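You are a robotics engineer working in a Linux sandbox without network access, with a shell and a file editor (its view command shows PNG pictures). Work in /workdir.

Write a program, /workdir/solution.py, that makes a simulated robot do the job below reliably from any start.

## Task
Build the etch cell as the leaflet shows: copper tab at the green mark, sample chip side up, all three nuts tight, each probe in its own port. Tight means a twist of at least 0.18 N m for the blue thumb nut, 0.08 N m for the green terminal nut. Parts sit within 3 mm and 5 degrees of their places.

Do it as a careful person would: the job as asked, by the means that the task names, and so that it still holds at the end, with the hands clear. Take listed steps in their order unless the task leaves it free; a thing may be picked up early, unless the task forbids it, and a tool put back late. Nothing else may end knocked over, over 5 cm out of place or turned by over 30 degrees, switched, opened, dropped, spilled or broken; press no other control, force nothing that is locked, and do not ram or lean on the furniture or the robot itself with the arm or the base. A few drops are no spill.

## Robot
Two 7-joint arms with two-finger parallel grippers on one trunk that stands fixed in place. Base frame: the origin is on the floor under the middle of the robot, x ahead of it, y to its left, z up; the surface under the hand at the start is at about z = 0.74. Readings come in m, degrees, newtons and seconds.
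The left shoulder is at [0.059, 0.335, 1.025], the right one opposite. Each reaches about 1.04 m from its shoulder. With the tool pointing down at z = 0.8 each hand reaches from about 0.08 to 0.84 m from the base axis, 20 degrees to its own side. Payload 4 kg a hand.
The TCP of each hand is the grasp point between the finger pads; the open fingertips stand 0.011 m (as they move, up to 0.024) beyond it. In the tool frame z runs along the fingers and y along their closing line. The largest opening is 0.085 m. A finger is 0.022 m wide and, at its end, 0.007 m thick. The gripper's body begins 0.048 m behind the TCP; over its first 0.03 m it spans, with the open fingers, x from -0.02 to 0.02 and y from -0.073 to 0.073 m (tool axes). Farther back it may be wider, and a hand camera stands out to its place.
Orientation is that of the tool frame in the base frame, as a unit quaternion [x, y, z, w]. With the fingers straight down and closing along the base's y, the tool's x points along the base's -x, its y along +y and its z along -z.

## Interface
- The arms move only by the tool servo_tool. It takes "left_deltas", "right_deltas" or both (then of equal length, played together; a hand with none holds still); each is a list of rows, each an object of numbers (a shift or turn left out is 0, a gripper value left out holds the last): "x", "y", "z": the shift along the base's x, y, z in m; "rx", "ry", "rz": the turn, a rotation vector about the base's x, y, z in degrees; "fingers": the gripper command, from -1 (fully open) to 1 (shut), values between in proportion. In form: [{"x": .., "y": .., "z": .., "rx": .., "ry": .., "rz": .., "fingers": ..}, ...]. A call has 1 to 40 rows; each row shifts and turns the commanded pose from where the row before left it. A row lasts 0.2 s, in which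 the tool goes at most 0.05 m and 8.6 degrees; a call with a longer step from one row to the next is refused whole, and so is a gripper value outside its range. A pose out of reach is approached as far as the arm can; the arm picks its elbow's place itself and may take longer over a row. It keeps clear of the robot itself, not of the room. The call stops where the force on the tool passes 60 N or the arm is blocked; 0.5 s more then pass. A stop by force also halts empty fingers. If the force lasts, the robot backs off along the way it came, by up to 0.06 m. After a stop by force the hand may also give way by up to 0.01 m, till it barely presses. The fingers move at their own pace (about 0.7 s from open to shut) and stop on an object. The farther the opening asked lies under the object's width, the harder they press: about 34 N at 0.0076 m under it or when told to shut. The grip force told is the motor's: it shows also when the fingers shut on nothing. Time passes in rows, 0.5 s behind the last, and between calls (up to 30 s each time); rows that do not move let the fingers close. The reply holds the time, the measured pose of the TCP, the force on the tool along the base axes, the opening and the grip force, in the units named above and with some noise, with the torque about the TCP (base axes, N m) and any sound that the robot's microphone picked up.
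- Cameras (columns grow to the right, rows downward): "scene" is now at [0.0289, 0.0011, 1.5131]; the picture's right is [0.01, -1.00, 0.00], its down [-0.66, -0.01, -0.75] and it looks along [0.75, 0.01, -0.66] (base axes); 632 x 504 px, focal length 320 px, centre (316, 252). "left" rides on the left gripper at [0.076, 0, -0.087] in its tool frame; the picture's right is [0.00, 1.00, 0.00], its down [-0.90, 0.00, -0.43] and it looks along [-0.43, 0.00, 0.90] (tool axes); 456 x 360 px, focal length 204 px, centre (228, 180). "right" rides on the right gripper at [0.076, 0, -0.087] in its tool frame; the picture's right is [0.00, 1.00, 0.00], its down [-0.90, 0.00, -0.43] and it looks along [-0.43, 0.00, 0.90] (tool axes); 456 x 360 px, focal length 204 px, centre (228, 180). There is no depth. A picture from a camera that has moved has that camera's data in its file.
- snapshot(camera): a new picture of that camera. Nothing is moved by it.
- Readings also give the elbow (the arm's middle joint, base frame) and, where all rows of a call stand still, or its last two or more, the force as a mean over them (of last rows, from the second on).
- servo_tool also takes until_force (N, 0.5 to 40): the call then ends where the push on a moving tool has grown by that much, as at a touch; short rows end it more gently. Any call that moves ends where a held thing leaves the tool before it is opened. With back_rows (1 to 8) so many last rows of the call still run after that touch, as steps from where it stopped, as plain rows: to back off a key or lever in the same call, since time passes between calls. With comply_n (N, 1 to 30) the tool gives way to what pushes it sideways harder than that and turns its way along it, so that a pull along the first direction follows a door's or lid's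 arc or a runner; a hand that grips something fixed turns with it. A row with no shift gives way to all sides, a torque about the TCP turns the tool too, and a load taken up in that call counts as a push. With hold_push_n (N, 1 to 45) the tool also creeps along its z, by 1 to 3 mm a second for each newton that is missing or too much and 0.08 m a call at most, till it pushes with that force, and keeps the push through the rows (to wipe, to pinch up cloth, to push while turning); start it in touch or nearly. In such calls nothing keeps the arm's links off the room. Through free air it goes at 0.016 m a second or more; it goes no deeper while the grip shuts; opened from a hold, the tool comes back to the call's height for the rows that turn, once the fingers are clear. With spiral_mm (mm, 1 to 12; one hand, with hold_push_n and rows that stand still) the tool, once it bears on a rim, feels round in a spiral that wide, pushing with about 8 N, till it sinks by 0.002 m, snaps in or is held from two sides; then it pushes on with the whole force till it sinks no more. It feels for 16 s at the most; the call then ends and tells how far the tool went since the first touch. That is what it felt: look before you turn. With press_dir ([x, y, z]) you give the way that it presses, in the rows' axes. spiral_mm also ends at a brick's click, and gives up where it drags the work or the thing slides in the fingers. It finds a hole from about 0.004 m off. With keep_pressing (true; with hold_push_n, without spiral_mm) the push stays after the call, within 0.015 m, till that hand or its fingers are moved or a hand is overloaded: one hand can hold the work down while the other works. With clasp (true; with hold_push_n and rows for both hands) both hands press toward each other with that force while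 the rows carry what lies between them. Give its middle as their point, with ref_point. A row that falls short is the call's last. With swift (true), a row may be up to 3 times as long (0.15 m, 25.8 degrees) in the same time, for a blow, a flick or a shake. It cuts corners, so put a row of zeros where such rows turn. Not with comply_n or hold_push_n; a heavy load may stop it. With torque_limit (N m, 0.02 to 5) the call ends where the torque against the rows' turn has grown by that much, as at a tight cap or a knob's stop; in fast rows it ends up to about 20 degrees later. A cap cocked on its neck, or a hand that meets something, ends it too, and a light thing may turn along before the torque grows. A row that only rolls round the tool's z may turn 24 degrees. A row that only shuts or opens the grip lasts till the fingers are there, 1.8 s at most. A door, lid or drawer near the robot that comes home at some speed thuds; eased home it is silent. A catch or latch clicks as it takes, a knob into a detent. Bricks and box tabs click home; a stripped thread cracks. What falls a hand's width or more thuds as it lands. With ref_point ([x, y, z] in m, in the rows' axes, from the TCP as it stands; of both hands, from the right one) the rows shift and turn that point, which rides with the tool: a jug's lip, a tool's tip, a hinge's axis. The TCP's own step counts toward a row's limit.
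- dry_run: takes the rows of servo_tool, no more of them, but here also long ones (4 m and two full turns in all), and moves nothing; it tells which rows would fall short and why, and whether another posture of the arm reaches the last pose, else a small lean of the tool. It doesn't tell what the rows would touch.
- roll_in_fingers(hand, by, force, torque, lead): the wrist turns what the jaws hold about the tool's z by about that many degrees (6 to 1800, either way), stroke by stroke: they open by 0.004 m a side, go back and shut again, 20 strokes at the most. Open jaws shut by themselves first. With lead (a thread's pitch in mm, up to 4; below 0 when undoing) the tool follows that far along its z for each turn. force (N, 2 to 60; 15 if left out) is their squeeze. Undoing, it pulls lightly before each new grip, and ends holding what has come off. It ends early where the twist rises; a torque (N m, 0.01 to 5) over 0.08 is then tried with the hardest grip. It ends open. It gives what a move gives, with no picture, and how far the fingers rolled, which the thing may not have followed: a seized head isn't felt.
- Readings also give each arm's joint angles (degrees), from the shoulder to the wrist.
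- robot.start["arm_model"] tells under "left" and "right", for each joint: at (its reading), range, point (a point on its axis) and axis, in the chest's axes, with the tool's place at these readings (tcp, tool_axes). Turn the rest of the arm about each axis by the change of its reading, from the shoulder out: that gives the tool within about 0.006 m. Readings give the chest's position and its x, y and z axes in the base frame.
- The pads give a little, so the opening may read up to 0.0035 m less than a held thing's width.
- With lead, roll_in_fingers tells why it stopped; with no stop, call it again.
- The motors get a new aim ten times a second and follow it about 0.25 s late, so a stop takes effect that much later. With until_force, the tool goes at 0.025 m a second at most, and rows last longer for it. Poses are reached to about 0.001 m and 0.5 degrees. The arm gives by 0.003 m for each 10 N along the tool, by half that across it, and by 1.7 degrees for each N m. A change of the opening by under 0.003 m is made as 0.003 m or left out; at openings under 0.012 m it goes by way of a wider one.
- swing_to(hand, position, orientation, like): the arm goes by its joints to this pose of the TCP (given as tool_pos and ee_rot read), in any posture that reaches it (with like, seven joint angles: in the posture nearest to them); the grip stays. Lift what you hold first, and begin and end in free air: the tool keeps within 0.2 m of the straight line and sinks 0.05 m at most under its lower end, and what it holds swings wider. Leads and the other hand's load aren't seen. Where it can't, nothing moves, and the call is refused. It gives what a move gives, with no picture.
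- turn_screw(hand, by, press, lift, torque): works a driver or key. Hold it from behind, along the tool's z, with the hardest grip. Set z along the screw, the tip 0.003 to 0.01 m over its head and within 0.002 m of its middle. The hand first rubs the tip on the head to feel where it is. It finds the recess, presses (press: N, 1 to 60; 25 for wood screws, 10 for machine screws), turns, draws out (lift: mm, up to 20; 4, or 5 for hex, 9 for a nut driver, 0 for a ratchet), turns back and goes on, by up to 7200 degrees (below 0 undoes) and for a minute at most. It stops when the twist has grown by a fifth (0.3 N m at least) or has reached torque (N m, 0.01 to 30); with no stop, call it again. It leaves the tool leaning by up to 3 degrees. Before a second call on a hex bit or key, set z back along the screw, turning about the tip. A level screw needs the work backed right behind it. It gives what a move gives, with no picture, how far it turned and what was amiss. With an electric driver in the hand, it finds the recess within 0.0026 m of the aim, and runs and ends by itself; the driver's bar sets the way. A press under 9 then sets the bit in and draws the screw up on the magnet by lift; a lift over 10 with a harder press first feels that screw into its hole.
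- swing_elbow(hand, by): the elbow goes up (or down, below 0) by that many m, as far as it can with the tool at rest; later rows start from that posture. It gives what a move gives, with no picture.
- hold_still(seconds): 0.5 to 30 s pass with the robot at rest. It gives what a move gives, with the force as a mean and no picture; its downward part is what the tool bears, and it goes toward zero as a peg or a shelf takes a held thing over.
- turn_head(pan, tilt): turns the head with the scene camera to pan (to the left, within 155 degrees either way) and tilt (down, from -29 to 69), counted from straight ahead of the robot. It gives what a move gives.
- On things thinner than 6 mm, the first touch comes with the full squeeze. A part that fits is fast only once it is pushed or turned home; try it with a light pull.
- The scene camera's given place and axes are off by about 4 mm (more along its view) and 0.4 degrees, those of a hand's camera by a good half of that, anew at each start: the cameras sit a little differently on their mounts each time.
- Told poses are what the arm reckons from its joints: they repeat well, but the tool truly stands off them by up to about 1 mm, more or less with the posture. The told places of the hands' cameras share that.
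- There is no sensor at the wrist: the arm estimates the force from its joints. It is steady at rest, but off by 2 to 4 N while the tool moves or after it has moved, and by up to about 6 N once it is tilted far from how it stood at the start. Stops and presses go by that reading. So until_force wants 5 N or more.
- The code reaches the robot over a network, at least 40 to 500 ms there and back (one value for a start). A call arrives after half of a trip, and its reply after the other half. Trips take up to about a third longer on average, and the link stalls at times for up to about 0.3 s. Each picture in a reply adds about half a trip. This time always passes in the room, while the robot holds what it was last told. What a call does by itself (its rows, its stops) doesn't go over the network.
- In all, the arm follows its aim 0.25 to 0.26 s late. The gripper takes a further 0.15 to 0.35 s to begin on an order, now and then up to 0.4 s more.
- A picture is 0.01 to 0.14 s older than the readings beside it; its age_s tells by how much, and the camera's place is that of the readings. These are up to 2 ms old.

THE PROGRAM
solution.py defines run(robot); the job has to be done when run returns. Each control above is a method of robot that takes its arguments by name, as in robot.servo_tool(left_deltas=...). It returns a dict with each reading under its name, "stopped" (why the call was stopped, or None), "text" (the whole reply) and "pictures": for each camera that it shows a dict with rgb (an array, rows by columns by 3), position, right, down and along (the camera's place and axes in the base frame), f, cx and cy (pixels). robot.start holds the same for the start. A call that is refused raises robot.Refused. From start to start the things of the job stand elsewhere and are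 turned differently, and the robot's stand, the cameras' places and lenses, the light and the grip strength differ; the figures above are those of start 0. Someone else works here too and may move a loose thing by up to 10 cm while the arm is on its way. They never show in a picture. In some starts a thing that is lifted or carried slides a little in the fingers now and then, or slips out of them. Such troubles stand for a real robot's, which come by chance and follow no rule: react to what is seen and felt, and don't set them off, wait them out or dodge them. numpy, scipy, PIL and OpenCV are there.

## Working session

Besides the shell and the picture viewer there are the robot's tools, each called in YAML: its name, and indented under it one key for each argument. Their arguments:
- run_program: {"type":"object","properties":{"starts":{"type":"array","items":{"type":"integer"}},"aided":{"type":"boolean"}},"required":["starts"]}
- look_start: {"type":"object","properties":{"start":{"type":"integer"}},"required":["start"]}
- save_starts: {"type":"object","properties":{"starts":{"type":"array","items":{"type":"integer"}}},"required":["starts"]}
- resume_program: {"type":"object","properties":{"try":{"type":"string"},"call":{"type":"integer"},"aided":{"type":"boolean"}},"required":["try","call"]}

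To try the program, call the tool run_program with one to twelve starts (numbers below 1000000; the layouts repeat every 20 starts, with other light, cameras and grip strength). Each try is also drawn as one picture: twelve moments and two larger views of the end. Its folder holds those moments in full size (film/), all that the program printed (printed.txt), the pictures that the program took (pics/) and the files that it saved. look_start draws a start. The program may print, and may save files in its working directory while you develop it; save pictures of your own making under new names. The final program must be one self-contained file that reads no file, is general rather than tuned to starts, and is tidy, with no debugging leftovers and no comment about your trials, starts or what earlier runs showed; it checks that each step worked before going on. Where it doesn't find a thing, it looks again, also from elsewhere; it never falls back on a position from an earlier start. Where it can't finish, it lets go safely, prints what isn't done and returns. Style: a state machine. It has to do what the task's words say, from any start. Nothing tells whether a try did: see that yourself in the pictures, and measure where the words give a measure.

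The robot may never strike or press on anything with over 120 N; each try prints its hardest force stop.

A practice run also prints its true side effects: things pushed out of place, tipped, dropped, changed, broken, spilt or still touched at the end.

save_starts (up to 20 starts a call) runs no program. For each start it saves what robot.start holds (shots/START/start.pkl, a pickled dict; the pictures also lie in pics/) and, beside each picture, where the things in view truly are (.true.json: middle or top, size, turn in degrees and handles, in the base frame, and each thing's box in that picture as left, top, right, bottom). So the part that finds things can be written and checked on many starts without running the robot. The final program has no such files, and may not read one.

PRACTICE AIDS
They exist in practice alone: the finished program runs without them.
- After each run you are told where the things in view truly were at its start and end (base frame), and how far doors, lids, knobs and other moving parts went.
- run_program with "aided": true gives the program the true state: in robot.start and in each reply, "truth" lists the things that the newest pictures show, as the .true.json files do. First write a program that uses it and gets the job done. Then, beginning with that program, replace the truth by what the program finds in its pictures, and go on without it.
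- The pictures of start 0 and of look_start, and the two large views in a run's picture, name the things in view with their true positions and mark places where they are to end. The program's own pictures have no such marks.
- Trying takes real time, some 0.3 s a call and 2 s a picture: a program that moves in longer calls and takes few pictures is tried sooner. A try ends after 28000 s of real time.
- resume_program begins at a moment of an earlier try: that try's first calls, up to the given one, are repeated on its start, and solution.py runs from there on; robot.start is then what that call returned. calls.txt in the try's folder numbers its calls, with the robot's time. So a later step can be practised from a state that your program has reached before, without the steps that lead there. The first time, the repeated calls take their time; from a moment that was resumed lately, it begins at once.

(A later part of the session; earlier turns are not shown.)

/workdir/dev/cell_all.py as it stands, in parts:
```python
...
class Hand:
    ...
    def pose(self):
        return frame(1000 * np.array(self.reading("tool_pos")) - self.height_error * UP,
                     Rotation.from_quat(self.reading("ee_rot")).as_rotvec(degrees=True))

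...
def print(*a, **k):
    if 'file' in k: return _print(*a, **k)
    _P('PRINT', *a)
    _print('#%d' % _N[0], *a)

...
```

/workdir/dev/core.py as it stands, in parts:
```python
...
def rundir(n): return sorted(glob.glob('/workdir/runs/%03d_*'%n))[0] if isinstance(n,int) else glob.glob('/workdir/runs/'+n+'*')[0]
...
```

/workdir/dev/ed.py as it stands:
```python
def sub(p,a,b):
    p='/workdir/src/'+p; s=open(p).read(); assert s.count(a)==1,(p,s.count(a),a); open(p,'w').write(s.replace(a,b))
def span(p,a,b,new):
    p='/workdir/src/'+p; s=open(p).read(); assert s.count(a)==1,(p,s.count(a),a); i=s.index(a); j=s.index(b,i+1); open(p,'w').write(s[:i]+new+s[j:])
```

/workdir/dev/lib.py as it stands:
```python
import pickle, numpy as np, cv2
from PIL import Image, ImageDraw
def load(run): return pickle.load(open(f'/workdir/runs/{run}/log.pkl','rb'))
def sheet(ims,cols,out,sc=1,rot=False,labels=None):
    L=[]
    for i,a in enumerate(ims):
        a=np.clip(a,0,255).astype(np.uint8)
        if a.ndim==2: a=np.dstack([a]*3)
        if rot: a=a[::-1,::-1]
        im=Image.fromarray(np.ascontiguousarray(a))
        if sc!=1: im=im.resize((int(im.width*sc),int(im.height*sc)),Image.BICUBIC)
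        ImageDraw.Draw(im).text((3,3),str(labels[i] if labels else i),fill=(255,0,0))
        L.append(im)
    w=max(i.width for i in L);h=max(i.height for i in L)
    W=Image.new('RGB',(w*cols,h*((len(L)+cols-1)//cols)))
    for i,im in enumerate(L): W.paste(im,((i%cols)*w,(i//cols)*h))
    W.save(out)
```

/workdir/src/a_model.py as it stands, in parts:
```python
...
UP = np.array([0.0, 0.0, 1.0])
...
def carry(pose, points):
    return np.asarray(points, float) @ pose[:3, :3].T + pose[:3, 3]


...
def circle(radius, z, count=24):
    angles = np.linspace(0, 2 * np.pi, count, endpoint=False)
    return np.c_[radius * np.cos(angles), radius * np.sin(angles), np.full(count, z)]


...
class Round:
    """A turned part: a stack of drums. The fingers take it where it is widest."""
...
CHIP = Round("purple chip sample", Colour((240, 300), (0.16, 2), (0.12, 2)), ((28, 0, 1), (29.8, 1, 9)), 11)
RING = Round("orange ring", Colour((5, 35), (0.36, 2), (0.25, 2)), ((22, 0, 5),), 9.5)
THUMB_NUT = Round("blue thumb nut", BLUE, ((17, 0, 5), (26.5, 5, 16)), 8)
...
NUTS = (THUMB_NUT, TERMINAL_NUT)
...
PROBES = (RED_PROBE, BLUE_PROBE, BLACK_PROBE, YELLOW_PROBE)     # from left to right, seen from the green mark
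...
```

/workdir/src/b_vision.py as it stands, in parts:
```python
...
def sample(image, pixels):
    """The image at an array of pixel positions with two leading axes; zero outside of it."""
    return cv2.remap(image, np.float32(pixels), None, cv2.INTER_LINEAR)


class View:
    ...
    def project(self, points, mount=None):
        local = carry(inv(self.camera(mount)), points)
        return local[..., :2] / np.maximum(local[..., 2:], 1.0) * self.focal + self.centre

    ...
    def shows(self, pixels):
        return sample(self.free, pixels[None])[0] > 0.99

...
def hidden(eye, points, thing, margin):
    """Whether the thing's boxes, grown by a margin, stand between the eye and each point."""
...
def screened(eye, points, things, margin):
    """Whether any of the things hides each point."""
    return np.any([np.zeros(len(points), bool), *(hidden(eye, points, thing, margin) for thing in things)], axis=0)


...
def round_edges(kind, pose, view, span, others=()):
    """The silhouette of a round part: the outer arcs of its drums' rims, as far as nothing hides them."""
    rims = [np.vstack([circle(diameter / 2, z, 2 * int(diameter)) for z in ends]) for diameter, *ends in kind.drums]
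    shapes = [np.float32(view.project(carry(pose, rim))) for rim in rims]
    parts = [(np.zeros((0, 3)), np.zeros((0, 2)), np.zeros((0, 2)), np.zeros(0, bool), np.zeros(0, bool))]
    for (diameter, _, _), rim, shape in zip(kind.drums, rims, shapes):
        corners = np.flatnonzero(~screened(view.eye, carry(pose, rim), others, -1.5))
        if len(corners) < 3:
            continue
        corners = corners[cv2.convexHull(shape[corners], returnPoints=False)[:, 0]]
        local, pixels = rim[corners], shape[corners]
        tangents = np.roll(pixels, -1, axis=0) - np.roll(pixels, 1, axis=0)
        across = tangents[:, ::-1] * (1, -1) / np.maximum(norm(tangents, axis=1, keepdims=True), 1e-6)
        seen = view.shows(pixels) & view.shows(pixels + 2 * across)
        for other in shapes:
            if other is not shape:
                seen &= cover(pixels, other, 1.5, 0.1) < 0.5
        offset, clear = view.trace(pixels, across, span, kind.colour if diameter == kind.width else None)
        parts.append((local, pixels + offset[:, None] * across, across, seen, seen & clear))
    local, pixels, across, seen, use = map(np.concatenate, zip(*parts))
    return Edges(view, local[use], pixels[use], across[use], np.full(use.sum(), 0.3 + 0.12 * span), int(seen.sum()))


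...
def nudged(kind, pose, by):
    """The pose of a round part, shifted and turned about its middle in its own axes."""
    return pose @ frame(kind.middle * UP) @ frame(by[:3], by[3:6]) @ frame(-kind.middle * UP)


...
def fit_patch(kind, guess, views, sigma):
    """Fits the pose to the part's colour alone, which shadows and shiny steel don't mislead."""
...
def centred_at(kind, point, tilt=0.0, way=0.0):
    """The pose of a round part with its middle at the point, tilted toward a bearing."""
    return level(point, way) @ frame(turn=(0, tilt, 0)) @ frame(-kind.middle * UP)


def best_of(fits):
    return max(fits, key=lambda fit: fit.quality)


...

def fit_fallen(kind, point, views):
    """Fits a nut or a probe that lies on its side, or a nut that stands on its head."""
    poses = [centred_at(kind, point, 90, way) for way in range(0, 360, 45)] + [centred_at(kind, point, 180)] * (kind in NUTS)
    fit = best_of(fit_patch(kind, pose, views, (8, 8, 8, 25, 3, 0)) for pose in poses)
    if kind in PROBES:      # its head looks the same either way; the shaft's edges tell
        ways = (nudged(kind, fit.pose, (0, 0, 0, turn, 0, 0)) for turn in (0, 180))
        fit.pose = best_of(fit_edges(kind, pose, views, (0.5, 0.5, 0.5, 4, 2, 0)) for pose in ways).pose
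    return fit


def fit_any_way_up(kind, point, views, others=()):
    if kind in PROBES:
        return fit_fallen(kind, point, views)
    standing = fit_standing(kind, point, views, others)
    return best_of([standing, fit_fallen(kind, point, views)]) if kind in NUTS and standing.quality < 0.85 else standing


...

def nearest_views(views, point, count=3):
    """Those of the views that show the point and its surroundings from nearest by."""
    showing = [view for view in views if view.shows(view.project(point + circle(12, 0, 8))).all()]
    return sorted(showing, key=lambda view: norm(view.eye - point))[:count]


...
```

```bash
cd /workdir/dev; python3 - <<'E'
from ed import *
sub('a_model.py','''RING = Round(''','''FILLED_WINDOW = Round("chip in its window", CHIP.colour, ((31.4, 0, 10),))
RING = Round(''')
sub('b_vision.py','''    """The silhouette of a round part: the outer arcs of its drums' rims, as far as nothing hides them."""''','''    """The silhouette of a round part: the outer arcs of its stout drums' rims, as far as nothing hides them."""''')
sub('b_vision.py','''        if len(corners) < 3:
''','''        if len(corners) < 3 or diameter < 0.4 * kind.width:
''')
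span('b_vision.py','def fit_fallen(','def fit_any_way_up(','''def shaft_contrast(pose, views):
    """How much the shaft of a probe that lies at this pose stands out from both of its sides."""
    line, side = carry(pose, np.outer(np.linspace(4, 38, 12), UP)), 5 * np.cross(pose[:3, 2], UP)
    left, shaft, right = (np.vstack([sample(view.rgb, view.project(line + k * side)[None])[0] for view in views]) for k in (-1, 0, 1))
    return np.median(np.minimum(norm(shaft - left, axis=1), norm(shaft - right, axis=1)))


def fit_fallen(kind, point, views):
    """Fits a nut or a probe that lies on its side, or a nut that stands on its head."""
    poses = [centred_at(kind, point, 90, way) for way in range(0, 360, 45)] + [centred_at(kind, point, 180)] * (kind in NUTS)
    fit = best_of(fit_patch(kind, pose, views, (8, 8, 8, 25, 3, 0)) for pose in poses)
    if kind in PROBES:      # its head looks the same either way round
        fit.pose = max((nudged(kind, fit.pose, (0, 0, 0, way + off, 0, 0)) for way in (0, 180) for off in (0, -2, 2, -4, 4)),
                       key=lambda pose: shaft_contrast(pose, views))
    return fit


''')
sub('b_vision.py','''def nearest_views(views, point, count=3):
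    """Those of the views that show the point and its surroundings from nearest by."""
    showing = [view for view in views if view.shows(view.project(point + circle(12, 0, 8))).all()]
    return sorted(showing, key=lambda view: norm(view.eye - point))[:count]
''','''def blocked(eye, point, others):
    """Whether something tall stands between the eye and the point."""
    tall = [thing for thing in others if thing.kind.height > 30 and not hidden(point, point[None], thing, 5)[0]]
    return screened(eye, point + circle(7, 5, 8), tall, 0).mean() > 0.2


def nearest_views(views, point, others):
    """Up to three of the views that show the point and its surroundings, the nearest first."""
    showing = [view for view in views
               if view.shows(view.project(point + circle(12, 0, 8))).all() and not blocked(view.eye, point, others)]
    return sorted(showing, key=lambda view: norm(view.eye - point))[:3]
''')
E
cat > t18.py <<'E'
from core import *
import re
for r in ('019_start101','019_start108','019_start112','018_start21','018_start39'):
    print(r); L=open(rundir(r)+'/log.txt').read().split('== NEXT_STEP')[0]
    for l in L.split('\n'):
        if 'edge beige' in l: print(l[:140])
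E
python3 t18.py
```

```text
019_start101
    edge beige sample plate [6, 9, 12, 15, 32, 35, 38, 41] q0.69 [671.1 234.5 760.8 y89.7 t12.6] d(-1.42 2.99 8.77 | 12.6 0.4 -2.4)
    edge beige sample plate [6, 9, 12, 15, 32, 35, 38, 41] q0.41 [779.4 -69.7 749.0 y92.9 t13.1] d(-5.50 -5.57 -2.98 | -12.5 -3.9 4.5)
    edge beige sample plate [6, 9, 12, 15, 32, 35, 38, 41] q0.47 [670.9 264.2 761.2 y90.0 t13.0] d(-3.72 3.19 9.20 | 13.0 -0.3 -2.0)
    edge beige sample plate [6, 9, 12, 15, 32, 35, 38, 41] q0.47 [765.1 -35.6 763.0 y92.2 t8.7] d(-3.45 5.06 11.05 | -7.9 -3.7 -0.1)
019_start108
    edge beige sample plate [6, 9, 12, 15, 32, 35, 38, 41] q0.72 [670.4 234.1 761.1 y89.6 t13.2] d(-1.74 3.62 9.07 | 13.1 1.2 -2.6)
    edge beige sample plate [6, 9, 12, 15, 32, 35, 38, 41] q0.53 [670.9 213.3 759.6 y90.8 t14.4] d(1.34 -0.85 7.60 | 14.2 -2.1 3.1)
    edge beige sample plate [6, 9, 12, 15, 32, 35, 38, 41] q0.42 [672.5 255.7 753.4 y88.5 t13.0] d(-4.38 -2.32 1.41 | 11.3 6.3 -4.1)
    edge beige sample plate [6, 9, 12, 15, 32, 35, 38, 41] q0.50 [670.7 186.7 760.1 y90.4 t14.1] d(2.75 -0.65 8.12 | 14.1 -1.0 2.5)
019_start112
    edge beige sample plate [6, 9, 12, 15, 32, 35, 38, 41] q0.72 [670.6 234.3 760.8 y89.6 t13.2] d(-1.62 3.43 8.85 | 13.1 0.9 -2.5)
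    edge beige sample plate [6, 9, 12, 15, 32, 35, 38, 41] q0.44 [886.2 200.8 752.6 y7.8 t5.9] d(4.23 0.24 0.60 | 5.5 -2.3 -0.1)
    edge beige sample plate [6, 9, 12, 15, 32, 35, 38, 41] q0.52 [670.6 203.1 761.3 y90.5 t13.9] d(3.13 -0.48 9.35 | 13.9 -0.5 2.6)
    edge beige sample plate [6, 9, 12, 15, 32, 35, 38, 41] q0.43 [671.6 263.0 758.2 y88.8 t14.2] d(-5.06 2.27 6.22 | 13.8 3.6 0.4)
018_start21
    edge beige sample plate [6, 9, 12, 15, 32, 35, 38, 41] q0.71 [670.2 233.6 761.6 y89.5 t13.0] d(-2.31 3.88 9.60 | 12.9 1.0 -2.7)
    edge beige sample plate [6, 9, 12, 15, 32, 35, 38, 41] q0.46 [670.4 263.6 761.2 y89.5 t13.3] d(-0.50 3.56 9.21 | 13.2 1.2 1.4)
    edge beige sample plate [6, 9, 12, 15, 32, 35, 38, 41] q0.51 [670.4 212.7 760.9 y90.9 t14.0] d(0.73 -0.36 8.94 | 13.8 -2.2 3.2)
    edge beige sample plate [6, 9, 12, 15, 32, 35, 38, 41] q0.47 [670.5 186.0 760.8 y90.7 t13.4] d(-1.86 3.56 8.81 | 13.3 -1.9 -1.1)
018_start39
    edge beige sample plate [6, 9, 12, 15, 32, 35, 38, 41] q0.71 [670.7 233.3 760.7 y89.5 t13.0] d(-2.76 3.21 8.65 | 13.0 1.1 1.4)
    edge beige sample plate [6, 9, 12, 15, 32, 35, 38, 41] q0.47 [671.0 263.4 760.4 y89.5 t13.3] d(-4.67 2.89 8.36 | 13.3 1.1 1.4)
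    edge beige sample plate [6, 9, 12, 15, 32, 35, 38, 41] q0.56 [670.5 204.0 761.3 y90.6 t13.7] d(3.97 -0.31 9.30 | 13.6 -1.2 2.7)
    edge beige sample plate [6, 9, 12, 15, 32, 35, 38, 41] q0.45 [670.9 174.5 760.3 y90.7 t13.5] d(-1.41 3.14 8.33 | 13.4 -1.6 -1.2)
```

```bash
cd /workdir; ls; wc -l src/*.py; ls dev
```

```text
dev
pics
runs
shots
solution.py
src
start0
  391 src/a_model.py
  592 src/b_vision.py
  186 src/c_arm.py
  165 src/d_plan.py
  172 src/e_world.py
  460 src/f_job.py
 1966 total
build.sh
cal.pkl
cell_all.py
cfg.json
cols.py
core.py
crop.py
crop2.py
ed.py
geo.py
geo2.py
grip.py
leaf.py
lg.sh
lib.py
meas.py
mock.py
mont.py
new_fit.py
p1.py
p2.py
p3.py
pads.py
refit.py
res.sh
scat.py
show.py
slides.py
t1.py
t10.py
t11.py
t12.py
t13.py
t14.py
t15.py
t16.py
t17.py
t18.py
t2.py
t3.py
t4.py
t5.py
t6.py
t7.py
t8.py
t9.py
tail.py
zoom.py
```

```bash
cd /workdir; cat src/a_model.py
```

```text
"""Builds the etch cell that the leaflet shows, with two arms and their hand cameras.

Lengths are in millimetres and angles in degrees; poses are 4 x 4 matrices in the base frame.
A part's own frame lies in the middle of its underside, with x along its length and z up.
"""
from collections import Counter
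from dataclasses import dataclass, replace
from enum import Enum, auto
from functools import lru_cache
from itertools import chain, islice, product

import cv2
import numpy as np
from numpy.linalg import inv, norm
from scipy.spatial.transform import Rotation


# ---------------------------------------------------------------------------------------------
# Poses
# ---------------------------------------------------------------------------------------------

UP = np.array([0.0, 0.0, 1.0])


def frame(shift=(0, 0, 0), turn=(0, 0, 0)):
    """The pose with this origin and rotation vector."""
    pose = np.eye(4)
    pose[:3, :3] = cv2.Rodrigues(np.radians(np.asarray(turn, float)))[0]
    pose[:3, 3] = shift
    return pose


def level(position, yaw=0.0):
    return frame(position, (0, 0, yaw))


def shifted(pose, by):
    return frame(by) @ pose


def raised(pose, by):
    return shifted(pose, by * UP)


def at_height(pose, z):
    return raised(pose, z - pose[2, 3])


def turned(pose, turn, about):
    """The pose turned by a rotation vector of the base frame about a point."""
    return frame(about, turn) @ shifted(pose, -np.asarray(about, float))


def carry(pose, points):
    return np.asarray(points, float) @ pose[:3, :3].T + pose[:3, 3]


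def turn_between(start, end):
    return Rotation.from_matrix(end[:3, :3] @ start[:3, :3].T).as_rotvec(degrees=True)


def between(start, end, share):
    """The pose that lies this share of the way from start to end."""
    return shifted(turned(start, share * turn_between(start, end), start[:3, 3]), share * (end - start)[:3, 3])


def turn_onto(start, end):
    """The smallest rotation vector that takes one direction into another."""
    axis = np.cross(start, end)
    if norm(axis) < 1e-9:
        return np.array([0.0 if np.dot(start, end) > 0 else 180.0, 0.0, 0.0])
    return axis / norm(axis) * np.degrees(np.arctan2(norm(axis), np.dot(start, end)))


def bearing(vector):
    return np.degrees(np.arctan2(vector[1], vector[0]))


def heading(angle):
    return np.array([np.cos(np.radians(angle)), np.sin(np.radians(angle)), 0.0])


def yaw_of(pose):
    return bearing(pose[:3, 0])


def tilt_of(pose):
    return np.degrees(np.arccos(np.clip(pose[2, 2], -1, 1)))


def apart(first, second):
    """The distance of two poses in the table's plane."""
    return norm(first[:2, 3] - second[:2, 3])


def circle(radius, z, count=24):
    angles = np.linspace(0, 2 * np.pi, count, endpoint=False)
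    return np.c_[radius * np.cos(angles), radius * np.sin(angles), np.full(count, z)]


# ---------------------------------------------------------------------------------------------
# The kit
# ---------------------------------------------------------------------------------------------

@dataclass(frozen=True)
class Colour:
    """A range of hue (degrees), saturation and value, with soft borders."""
    hue: tuple = (0, 360)
    saturation: tuple = (-1, 2)
    value: tuple = (-1, 2)

    def match(self, hsv):
        def within(x, limits, soft):
            return np.clip(0.5 + np.minimum(x - limits[0], limits[1] - x) / soft, 0, 1)

        match = within(hsv[..., 1], self.saturation, 0.06) * within(hsv[..., 2], self.value, 0.08)
        half = (self.hue[1] - self.hue[0]) / 2
        if half < 180:
            off = (hsv[..., 0] - self.hue[0] - half + 180) % 360 - 180
            grey = within(hsv[..., 1], (-1, 0.1), 0.06) * (self.saturation[0] < 0)     # greys suit any hue
            match = match * np.maximum(within(off, (-half, half), 6), grey)
        return match

    def paled(self, share):
        """The range widened to take in the colour under glare."""
        return replace(self, saturation=(share * self.saturation[0], self.saturation[1]))


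@dataclass(frozen=True)
class Box:
    length: float
    width: float
    bottom: float
    top: float
    x: float = 0.0
    y: float = 0.0

    def corners(self):
        return np.array([(self.x + i * self.length / 2, self.y + j * self.width / 2, z)
                         for z in (self.bottom, self.top) for i, j in ((-1, -1), (1, -1), (1, 1), (-1, 1))])

    def outline(self, footed=True):
        return Outline([tuple(c[:2]) for c in self.corners()[[0, 1, 2, 3, 0]]], self.top, self.top - self.bottom, footed)


@dataclass(frozen=True, eq=False)
class Outline:
    """The edge of a top face, with the face to its left and a wall of some depth under it."""
    path: list
    z: float
    depth: float
    footed: bool = True     # whether the wall's foot stands out against the background


@dataclass(frozen=True, eq=False)
class Slab:
    """A part made of boxes, known by the edges of its top faces. The fingers take it by boxes[0]."""
    name: str
    colour: Colour
    boxes: tuple
    outlines: tuple
    holes: tuple = ()           # x, radius, z and depth of each
    turns: tuple = (0, 180)     # the yaws at which it looks the same

    @property
    def width(self):
        return self.boxes[0].width

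    @property
    def height(self):
        return max(box.top for box in self.boxes)

    @lru_cache(maxsize=None)
    def hull(self):
        return np.vstack([box.corners() for box in self.boxes])


@dataclass(frozen=True, eq=False)
class Round:
    """A turned part: a stack of drums. The fingers take it where it is widest."""
    name: str
    colour: Colour
    drums: tuple                # the diameter, bottom and top of each, from below
    bore: float = 0.0           # the diameter of what shows in the middle of its faces

    @property
    def width(self):
        return max(drum[0] for drum in self.drums)

    @property
    def height(self):
        return self.drums[-1][2]

    @property
    def low(self):
        return min(bottom for diameter, bottom, _ in self.drums if diameter == self.width)

    @property
    def high(self):
        return max(top for diameter, _, top in self.drums if diameter == self.width)

    @property
    def middle(self):
        return (self.low + self.high) / 2

    @property
    def boxes(self):
        return tuple(Box(diameter, diameter, bottom, top) for diameter, bottom, top in self.drums)

    @lru_cache(maxsize=None)
    def hull(self):
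        return np.vstack([circle(diameter / 2, z) for diameter, *ends in self.drums for z in ends])

    def drums_toward(self, z):
        """The drums in the order in which they cover each other for an eye at this height."""
        return sorted(self.drums, key=lambda drum: -max(drum[1] - z, z - drum[2]))


def middle_of(kind, pose):
    return carry(pose, (kind.middle if isinstance(kind, Round) else kind.height / 2) * UP)


TABLE_Z = 740.0
STUD_X, STUD_TOP = 86.0, 78.0               # in the base's frame
TERMINAL_Y, TERMINAL_TOP = -58.0, 19.0      # in the copper plate's frame
TRAY_FLOOR, RAIL_TOP = 8.0, 16.0


def plate(name, colour, width, thickness, window):
    box = Box(196, width, 0, thickness)
    holes = tuple((x, r, thickness, thickness) for x, r in ((-STUD_X, 4.7), (STUD_X, 4.7), (0, window)))
    return Slab(name, colour, (box,), (box.outline(),), holes)


def tray(name, fittings):
    rims = [Box(4, 300, 0, 11, x=s * 118) for s in (-1, 1)] + [Box(240, 4, 0, 11, y=s * 148) for s in (-1, 1)]
    return Slab(name, Colour((155, 192), (0.15, 0.7), (0.2, 2)), (Box(240, 300, 0, TRAY_FLOOR), *rims, *fittings),
                (Box(240, 300, 0, 11).outline(),))


def probe(name, colour):
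    return Round(name, colour, ((5, 0, 44), (14, 44, 68), (3.5, 68, 75)))


BASE = Slab("base", Colour((185, 240), (-1, 0.45), (0.15, 0.68)),
            (Box(230, 150, 0, 20), Box(8, 8, 20, STUD_TOP, x=-STUD_X), Box(8, 8, 20, STUD_TOP, x=STUD_X)),
            (Box(230, 150, 0, 20).outline(),))
COPPER = Slab("copper plate", Colour((5, 40), (0.36, 2), (0.2, 2)),
              (Box(196, 36, 0, 5), Box(24, 48, 0, 5, y=-42), Box(6, 6, 5, TERMINAL_TOP, y=TERMINAL_Y)),
              (Outline([(-98, -18), (-12, -18), (-12, -66), (12, -66), (12, -18), (98, -18), (98, 18), (-98, 18),
                        (-98, -18)], 5, 5),),
              ((-STUD_X, 4.7, 5, 5), (STUD_X, 4.7, 5, 5)), turns=(0,))
BEIGE = plate("beige sample plate", Colour((30, 62), (0.16, 0.5), (0.4, 2)), 48, 10, 15.7)
SEAL = plate("black seal plate", Colour(saturation=(-1, 0.33), value=(-1, 0.40)), 44, 5, 10)
BODY = Slab("white cell body", Colour(saturation=(-1, 0.15), value=(0.55, 2)),
            (Box(100, 52, 12, 55), Box(196, 52, 0, 12)),
            (Box(100, 52, 12, 55).outline(footed=False),
             Outline([(-44.5, -20), (-44.5, 20), (44.5, 20), (44.5, -20), (-44.5, -20)], 55, 43, footed=False),
             Outline([(50, -26), (98, -26), (98, 26), (50, 26)], 12, 12),
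             Outline([(-50, 26), (-98, 26), (-98, -26), (-50, -26)], 12, 12)),
            ((-STUD_X, 4.6, 12, 12), (STUD_X, 4.6, 12, 12)))
PORTS_X = (-34.5, -11.5, 11.5, 34.5)
LID = Slab("grey lid", Colour((170, 290), (-1, 0.24), (0.4, 0.95)),
           (Box(100, 52, 6, 16), Box(87, 39, 0, 6)), (Box(100, 52, 6, 16).outline(),),
           tuple((x, 3.4, 16, 16) for x in PORTS_X))
RACK = Box(170, 26, TRAY_FLOOR, 54, y=122)
RACK_X = (-66, -22, 22, 66)
PLATE_TRAY = tray("plate tray", [Box(8, 230, TRAY_FLOOR, RAIL_TOP, x=s * 54, y=25) for s in (-1, 1)])
CELL_TRAY = tray("cell tray", [RACK])
# The leaflet leans back behind the trays; this is the space that the hands leave to it, in the cell tray's frame.
LEAFLET = Slab("leaflet", Colour(), tuple(Box(440, 200, 0, z + 15, x=-288, y=286 + 0.56 * z) for z in range(0, 270, 15)), ())

GREEN = Colour((100, 153), (0.3, 2), (0.12, 2))
BLUE = Colour((207, 236), (0.36, 2), (0.2, 2))
CHIP = Round("purple chip sample", Colour((240, 300), (0.16, 2), (0.12, 2)), ((28, 0, 1), (29.8, 1, 9)), 11)
FILLED_WINDOW = Round("chip in its window", CHIP.colour, ((31.4, 0, 10),))
RING = Round("orange ring", Colour((5, 35), (0.36, 2), (0.25, 2)), ((22, 0, 5),), 9.5)
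THUMB_NUT = Round("blue thumb nut", BLUE, ((17, 0, 5), (26.5, 5, 16)), 8)
TERMINAL_NUT = Round("green terminal nut", GREEN, ((14, 0, 5), (21.5, 5, 16)), 6)
NUTS = (THUMB_NUT, TERMINAL_NUT)
RED_PROBE = probe("red probe", Colour((340, 372), (0.4, 2), (0.2, 2)))
BLUE_PROBE = probe("blue probe", BLUE)
BLACK_PROBE = probe("black probe", Colour(saturation=(-1, 0.35), value=(-1, 0.42)))
YELLOW_PROBE = probe("yellow probe", Colour((40, 66), (0.48, 2), (0.3, 2)))
PROBES = (RED_PROBE, BLUE_PROBE, BLACK_PROBE, YELLOW_PROBE)     # from left to right, seen from the green mark


@dataclass(eq=False)
class Thing:
    kind: object
    pose: np.ndarray = None     # None while its place isn't known
    seated: bool = False


@dataclass(frozen=True)
class Thread:
    pitch: float
    length: float               # how far the nut has to be screwed down
    twist: float                # N m to tighten it to, with a margin over what counts as tight


@dataclass(frozen=True, eq=False)
class Step:
    """One line of the leaflet: a kind of part and its seat in the frame of the part that guides it."""
    kind: object
    host: Slab
    seat: tuple
    entry: float                # how high over its seat the part first meets its guide
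    play: float                 # how well it has to be lined up with it
    thread: Thread = None
    drop: float = 0.0           # how high over its seat the fingers have to let go
    lowest_tips: float = 1.1    # how far they have to stay over its underside


def on_studs(kind, x, z, play=1.1, thread=None):
    return Step(kind, BASE, (x, 0, z), STUD_TOP - z, play, thread)


STEPS = (
    on_studs(COPPER, 0, 21),
    on_studs(BEIGE, 0, 26),
    Step(CHIP, BEIGE, (0, 0, 0), 10, 0.5, drop=7, lowest_tips=3.8),
    on_studs(SEAL, 0, 36),
    on_studs(BODY, 0, 41),
    *(on_studs(RING, x, 53) for x in (-STUD_X, STUD_X)),
    *(on_studs(THUMB_NUT, x, 58, 0.7, Thread(1.25, 7.5, 0.3)) for x in (-STUD_X, STUD_X)),
    Step(TERMINAL_NUT, COPPER, (0, TERMINAL_Y, 5), TERMINAL_TOP - 5, 0.7, Thread(1.0, 6, 0.16)),
    Step(LID, BODY, (0, 0, 49), 6, 0.6, lowest_tips=7.5),
    *(Step(kind, LID, (x, 0, -28), 44, 0.5) for kind, x in zip(PROBES[::-1], PORTS_X[::-1])),
)


# ---------------------------------------------------------------------------------------------
# The hand
# ---------------------------------------------------------------------------------------------

WIDEST = 85.0
PAD_HALF = 11.0
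DOWN = frame(turn=(0, 180, 0))
CAMERA_IN_TOOL = frame((76, 0, -87), (0, -25.5, 0)) @ level((0, 0, 0), 90)


def tool_pose(position, yaw, tilt=0.0):
    """Fingers down, turned about the vertical, then tilted about the closing line (camera side up)."""
    return level(position, yaw) @ DOWN @ frame(turn=(0, tilt, 0))


def fingertip(opening):
    """How far the fingertips stand beyond the TCP; their links swing on an arc."""
    return np.sqrt(57.5 ** 2 - (opening / 2 - 5.5) ** 2) - 33.6


def finger_solids(opening):
    """Convex pieces of the fingers and their links, as (half width, profile in y and z)."""
    y, z = opening / 2, fingertip(opening)
    return [(PAD_HALF, [(y, z), (y + 7, z), (y + 8, z - 38), (y, z - 38)]),
            (8.0, [(y + 7, z - 4), (y + 12, z - 14), (y + 15, z - 40), (y + 7, z - 40)]),
            (19.5, [(y + 1, z - 42), (y + 9, z - 38), (y + 16, z - 46), (24, -85), (5, -78)]),
            (14.0, [(y + 12, z - 42), (y + 32, z - 48), (72, -85), (30, -100), (y + 12, z - 55)])]


def gripper_hulls(opening):
    """The corner points of each convex piece of the gripper that its camera can see."""
    hulls = [np.array([(x, side * y, z) for x in (-half, half) for y, z in profile])
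             for half, profile in finger_solids(opening) for side in (-1, 1)]
    return hulls + [np.array(list(product((-20, 18), (-30, 30), (-52, -80))), float)]


@lru_cache(maxsize=None)
def hand_points(opening):
    """Points on the outside of the fingers, the palm, the camera and the wrist, and a margin for each."""
    pieces = []
    for spacing, (half, profile) in zip((3.5, 8, 6, 8), finger_solids(opening)):
        xs = np.linspace(-half, half, int(2 * half / spacing) + 2)
        edge = np.vstack([np.linspace(start, end, int(norm(np.subtract(end, start)) / (1.6 * spacing)) + 2)[:-1]
                          for start, end in zip(profile, profile[1:] + profile[:1])])
        pieces.append([(x, side * y, z) for y, z in edge for x in xs for side in (-1, 1)])
    pieces += [list(product(np.linspace(-20, 20, 7), np.linspace(-30, 30, 9), (-48,))),
               list(product(np.linspace(45, 85, 5), np.linspace(-45, 45, 7), (-150,))),
               carry(CAMERA_IN_TOOL, list(product((-17, 0, 17), (-17, 0, 17), (-30, -15, 0)))),
               *(circle(radius, z, 20) for radius, z in ((36, -75), (40, -100), (47, -140), (47, -200), (50, -300)))]
    margins = [0, 0, 1, 1, 2] + [8] * (len(pieces) - 5)
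    return np.vstack(pieces), np.repeat(margins, [len(piece) for piece in pieces]).astype(float)


@lru_cache(maxsize=None)
def tip_points(opening):
    """Points on the ends of the fingers, with no margin."""
    ys = np.outer((-1, 1), opening / 2 + np.array((2, 7))).ravel()
    points = np.array(list(product(np.linspace(-PAD_HALF, PAD_HALF, 7), ys, (fingertip(opening),))))
    return points, np.zeros(len(points))
```

```bash
cd /workdir; cat src/e_world.py
```

```text
# ---------------------------------------------------------------------------------------------
# What is where
# ---------------------------------------------------------------------------------------------

GOOD_SLAB, GOOD_ROUND = 0.72, 0.8       # the quality from which a fit is believed


def believed(kind, fit, expected=False):
    """Whether the fit is good enough; less will do where the part was expected."""
    good = 0.35 if kind is BLACK_PROBE else 0.65 if kind in PROBES else GOOD_ROUND if isinstance(kind, Round) else GOOD_SLAB
    return fit.quality > good * (0.75 if expected else 1) and carry(fit.pose, kind.hull())[:, 2].min() > TABLE_Z - 6


class World:
    def __init__(self):
        self.base, self.plate_tray, self.cell_tray = Thing(BASE), Thing(PLATE_TRAY), Thing(CELL_TRAY)
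        self.parts = [Thing(step.kind) for step in STEPS]

    def things(self, but=None):
        """All things whose places are known."""
        things = [self.base, self.plate_tray, self.cell_tray, Thing(LEAFLET, self.cell_tray.pose), *self.parts]
        return [thing for thing in things if thing.pose is not None and thing is not but]

    def screens(self, but=None):
        """The things that can hide others."""
        return [thing for thing in self.things(but) if thing.kind is not LEAFLET]

    def top(self, but=None):
        return max((carry(thing.pose, thing.kind.hull())[:, 2].max() for thing in self.screens(but)), default=TABLE_Z)

    def host(self, step):
        return next(thing for thing in (self.base, *self.parts) if thing.kind is step.host)

    def seat(self, step, like=None):
        """Where the step's part belongs; of the ways round that it may lie, the one nearest to a given pose."""
        seat = self.host(step).pose @ frame(step.seat)
        if like is None:
            return seat
        if isinstance(step.kind, Round):
            return level(seat[:3, 3], yaw_of(like))
        return max((seat @ level((0, 0, 0), turn) for turn in step.kind.turns), key=lambda pose: pose[:3, 0] @ like[:3, 0])

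    def move_base(self, pose):
        for thing in self.parts:
            if thing.seated:
                thing.pose = pose @ inv(self.base.pose) @ thing.pose
        self.base.pose = pose

    # Searching pictures

    def find_base(self, views):
        """Finds the base anywhere, and tells its ends apart by the green mark."""
        fits = [fit_edges(BASE, pose, views, (10, 10, 3, 0, 0, 5)) for pose in slab_candidates(BASE, views, TABLE_Z)]
        mark = np.array(list(product(np.linspace(-15, 15, 7), (-72, -70), (20,))))
        for fit in sorted(fits, key=lambda f: -f.quality):
            for pose in (fit.pose, fit.pose @ level((0, 0, 0), 180)):
                green = np.concatenate([GREEN.match(view.colours(carry(pose, mark))) for view in views])
                if fit.quality > 0.55 and green.sum() > max(5, 0.3 * len(green)):
                    self.move_base(pose)
                    return True
        return False

    def find_trays(self, views):
        """Finds the trays on either side of the base; their fittings stand at the far end."""
        for pose in reversed(slab_candidates(CELL_TRAY, views, TABLE_Z)):
            tray = self.plate_tray if pose[1, 3] > self.base.pose[1, 3] else self.cell_tray
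            fit = fit_edges(tray.kind, pose if pose[0, 1] > 0 else pose @ level((0, 0, 0), 180), views, (10, 10, 0, 0, 0, 5))
            if fit.quality > 0.5:
                tray.pose = fit.pose

    def find_all(self, views):
        """Finds the trays and the loose parts. A probe that wasn't seen is first sought in a free slot of the rack."""
        self.find_trays(views)
        loose = [thing for thing in self.parts if not thing.seated]
        for thing in loose:
            thing.pose = None
        for thing in sorted(loose, key=lambda thing: (isinstance(thing.kind, Round), thing.kind is BLACK_PROBE)):
            self.find(thing, views)
        for thing in loose:
            if thing.kind in PROBES and thing.pose is None:
                thing.pose = next((slot for slot in self.slots() if not self.taken(thing.kind, middle_of(thing.kind, slot))), None)

    def slots(self):
        if self.cell_tray.pose is None:
            return []
        return [self.cell_tray.pose @ frame((x, RACK.y, RACK.top - 44)) for x in RACK_X]

    def find(self, thing, views):
        """Looks for a loose part anywhere in the pictures."""
        kind, thing.pose = thing.kind, None
        if isinstance(kind, Slab):
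            guesses = slab_candidates(kind, views, TABLE_Z + 12)
            fits = [self.fit(thing, guess, views) for guess in guesses]
            fits = sorted(fits, key=lambda f: -f.quality)
        else:
            in_rack = [self.fit(thing, slot, views) for slot in self.slots()
                       if kind in PROBES and not self.taken(kind, carry(slot, kind.middle * UP))]
            points = (point for z in (755, 790) for point in round_candidates(kind, views, z) if not self.taken(kind, point))
            fits = chain(sorted(in_rack, key=lambda f: -f.quality),
                         (self.fit(thing, centred_at(kind, point), views) for point in points))
        for fit in fits:
            if believed(kind, fit) and in_workspace(fit.pose[:3, 3]) and not self.taken(kind, middle_of(kind, fit.pose)):
                thing.pose = fit.pose
                return True
        return False

    def taken(self, kind, point):
        """Whether another part of its sort is known to be at this point."""
        return any(isinstance(other.kind, type(kind)) and norm(middle_of(other.kind, other.pose) - point) < 11
                   for other in self.parts if other.pose is not None)

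    def fit(self, thing, guess, views):
        """Fits a loose part that is within a centimetre of the guess."""
        kind, others = thing.kind, self.screens(but=thing)
        if isinstance(kind, Slab):
            fit = fit_edges(kind, guess, views, (10, 10, 8, 4, 4, 5), others=[t for t in others if t.kind is BODY])
        else:
            point = middle_of(kind, guess)
            views = nearest_views(views, point)
            if not views:
                return Fit(guess, 0.0)
            if kind in PROBES and any(norm(carry(slot, kind.middle * UP) - point) < 8 for slot in self.slots()):
                return fit_round(kind, at_height(level(point), self.slots()[0][2, 3]), views, (3, 3, 0, 0, 0, 0), others=others)
            fit = fit_any_way_up(kind, point, views, others)
        return Fit(self.rested(kind, fit.pose), fit.quality)

    @staticmethod
    def rested(kind, pose):
        """The pose, set level on the table, a tray's floor or its rails if it is all but there."""
        axis = pose[:3, 2]
        for way, slack in ((UP, 1.5), (-UP, 8), (heading(bearing(axis)), 8)):
            turn = turn_onto(axis, way)
            if norm(turn) < slack:
                pose = turned(pose, turn, middle_of(kind, pose))
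                lowest = carry(pose, kind.hull())[:, 2].min()
                gap = min((TABLE_Z + floor - lowest for floor in (0, TRAY_FLOOR, RAIL_TOP)), key=abs)
                return raised(pose, gap) if abs(gap) < 3 else pose
        return pose

    # Following the cell

    def sight_cell(self, view, carried=()):
        """Measures the base anew, with what is on it; returns whether it was seen."""
        guess, others = at_height(self.base.pose, TABLE_Z), [*self.screens(but=self.base), *carried]
        fit = max((fit_edges(BASE, guess, [view], (3, 3, 0.3, 0, 0, 1), spans, others) for spans in (NARROW, WIDE)),
                  key=lambda fit: fit.quality)
        if believed(BASE, fit):
            self.move_base(fit.pose)
        return believed(BASE, fit)

    def sight_host(self, step, view, carried):
        """Measures where the part that guides this step lies within its play."""
        host = self.host(step)
        if host is not self.base:
            fit = fit_edges(host.kind, host.pose, [view], (0.4, 0.4, 0, 0, 0, 0.3), NARROW,
                            [*self.screens(but=host), *carried])
            if believed(host.kind, fit):
                host.pose = fit.pose

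    def sight_seated(self, step, thing, views):
        """Whether the part is seen in the step's seat. If so, it takes on the seat's axes, whichever way round it lies."""
        kind, seat, others = thing.kind, self.seat(step), self.screens(but=thing)
        if isinstance(kind, Slab):
            fit = fit_edges(kind, seat, views, (1, 1, 3, 1, 2, 1), others=[t for t in others if t.kind in PROBES])
        else:
            fit = fit_edges(kind, seat, views, (1, 1, 3, 3, 3, 0), (4, *NARROW), others)
        if not believed(kind, fit, expected=True) or norm((fit.pose - seat)[:3, 3]) > 3 or tilt_of(fit.pose) > 5:
            return False
        thing.pose, thing.seated = at_height(level(fit.pose[:3, 3], yaw_of(fit.pose)), seat[2, 3]), True
        return True
```

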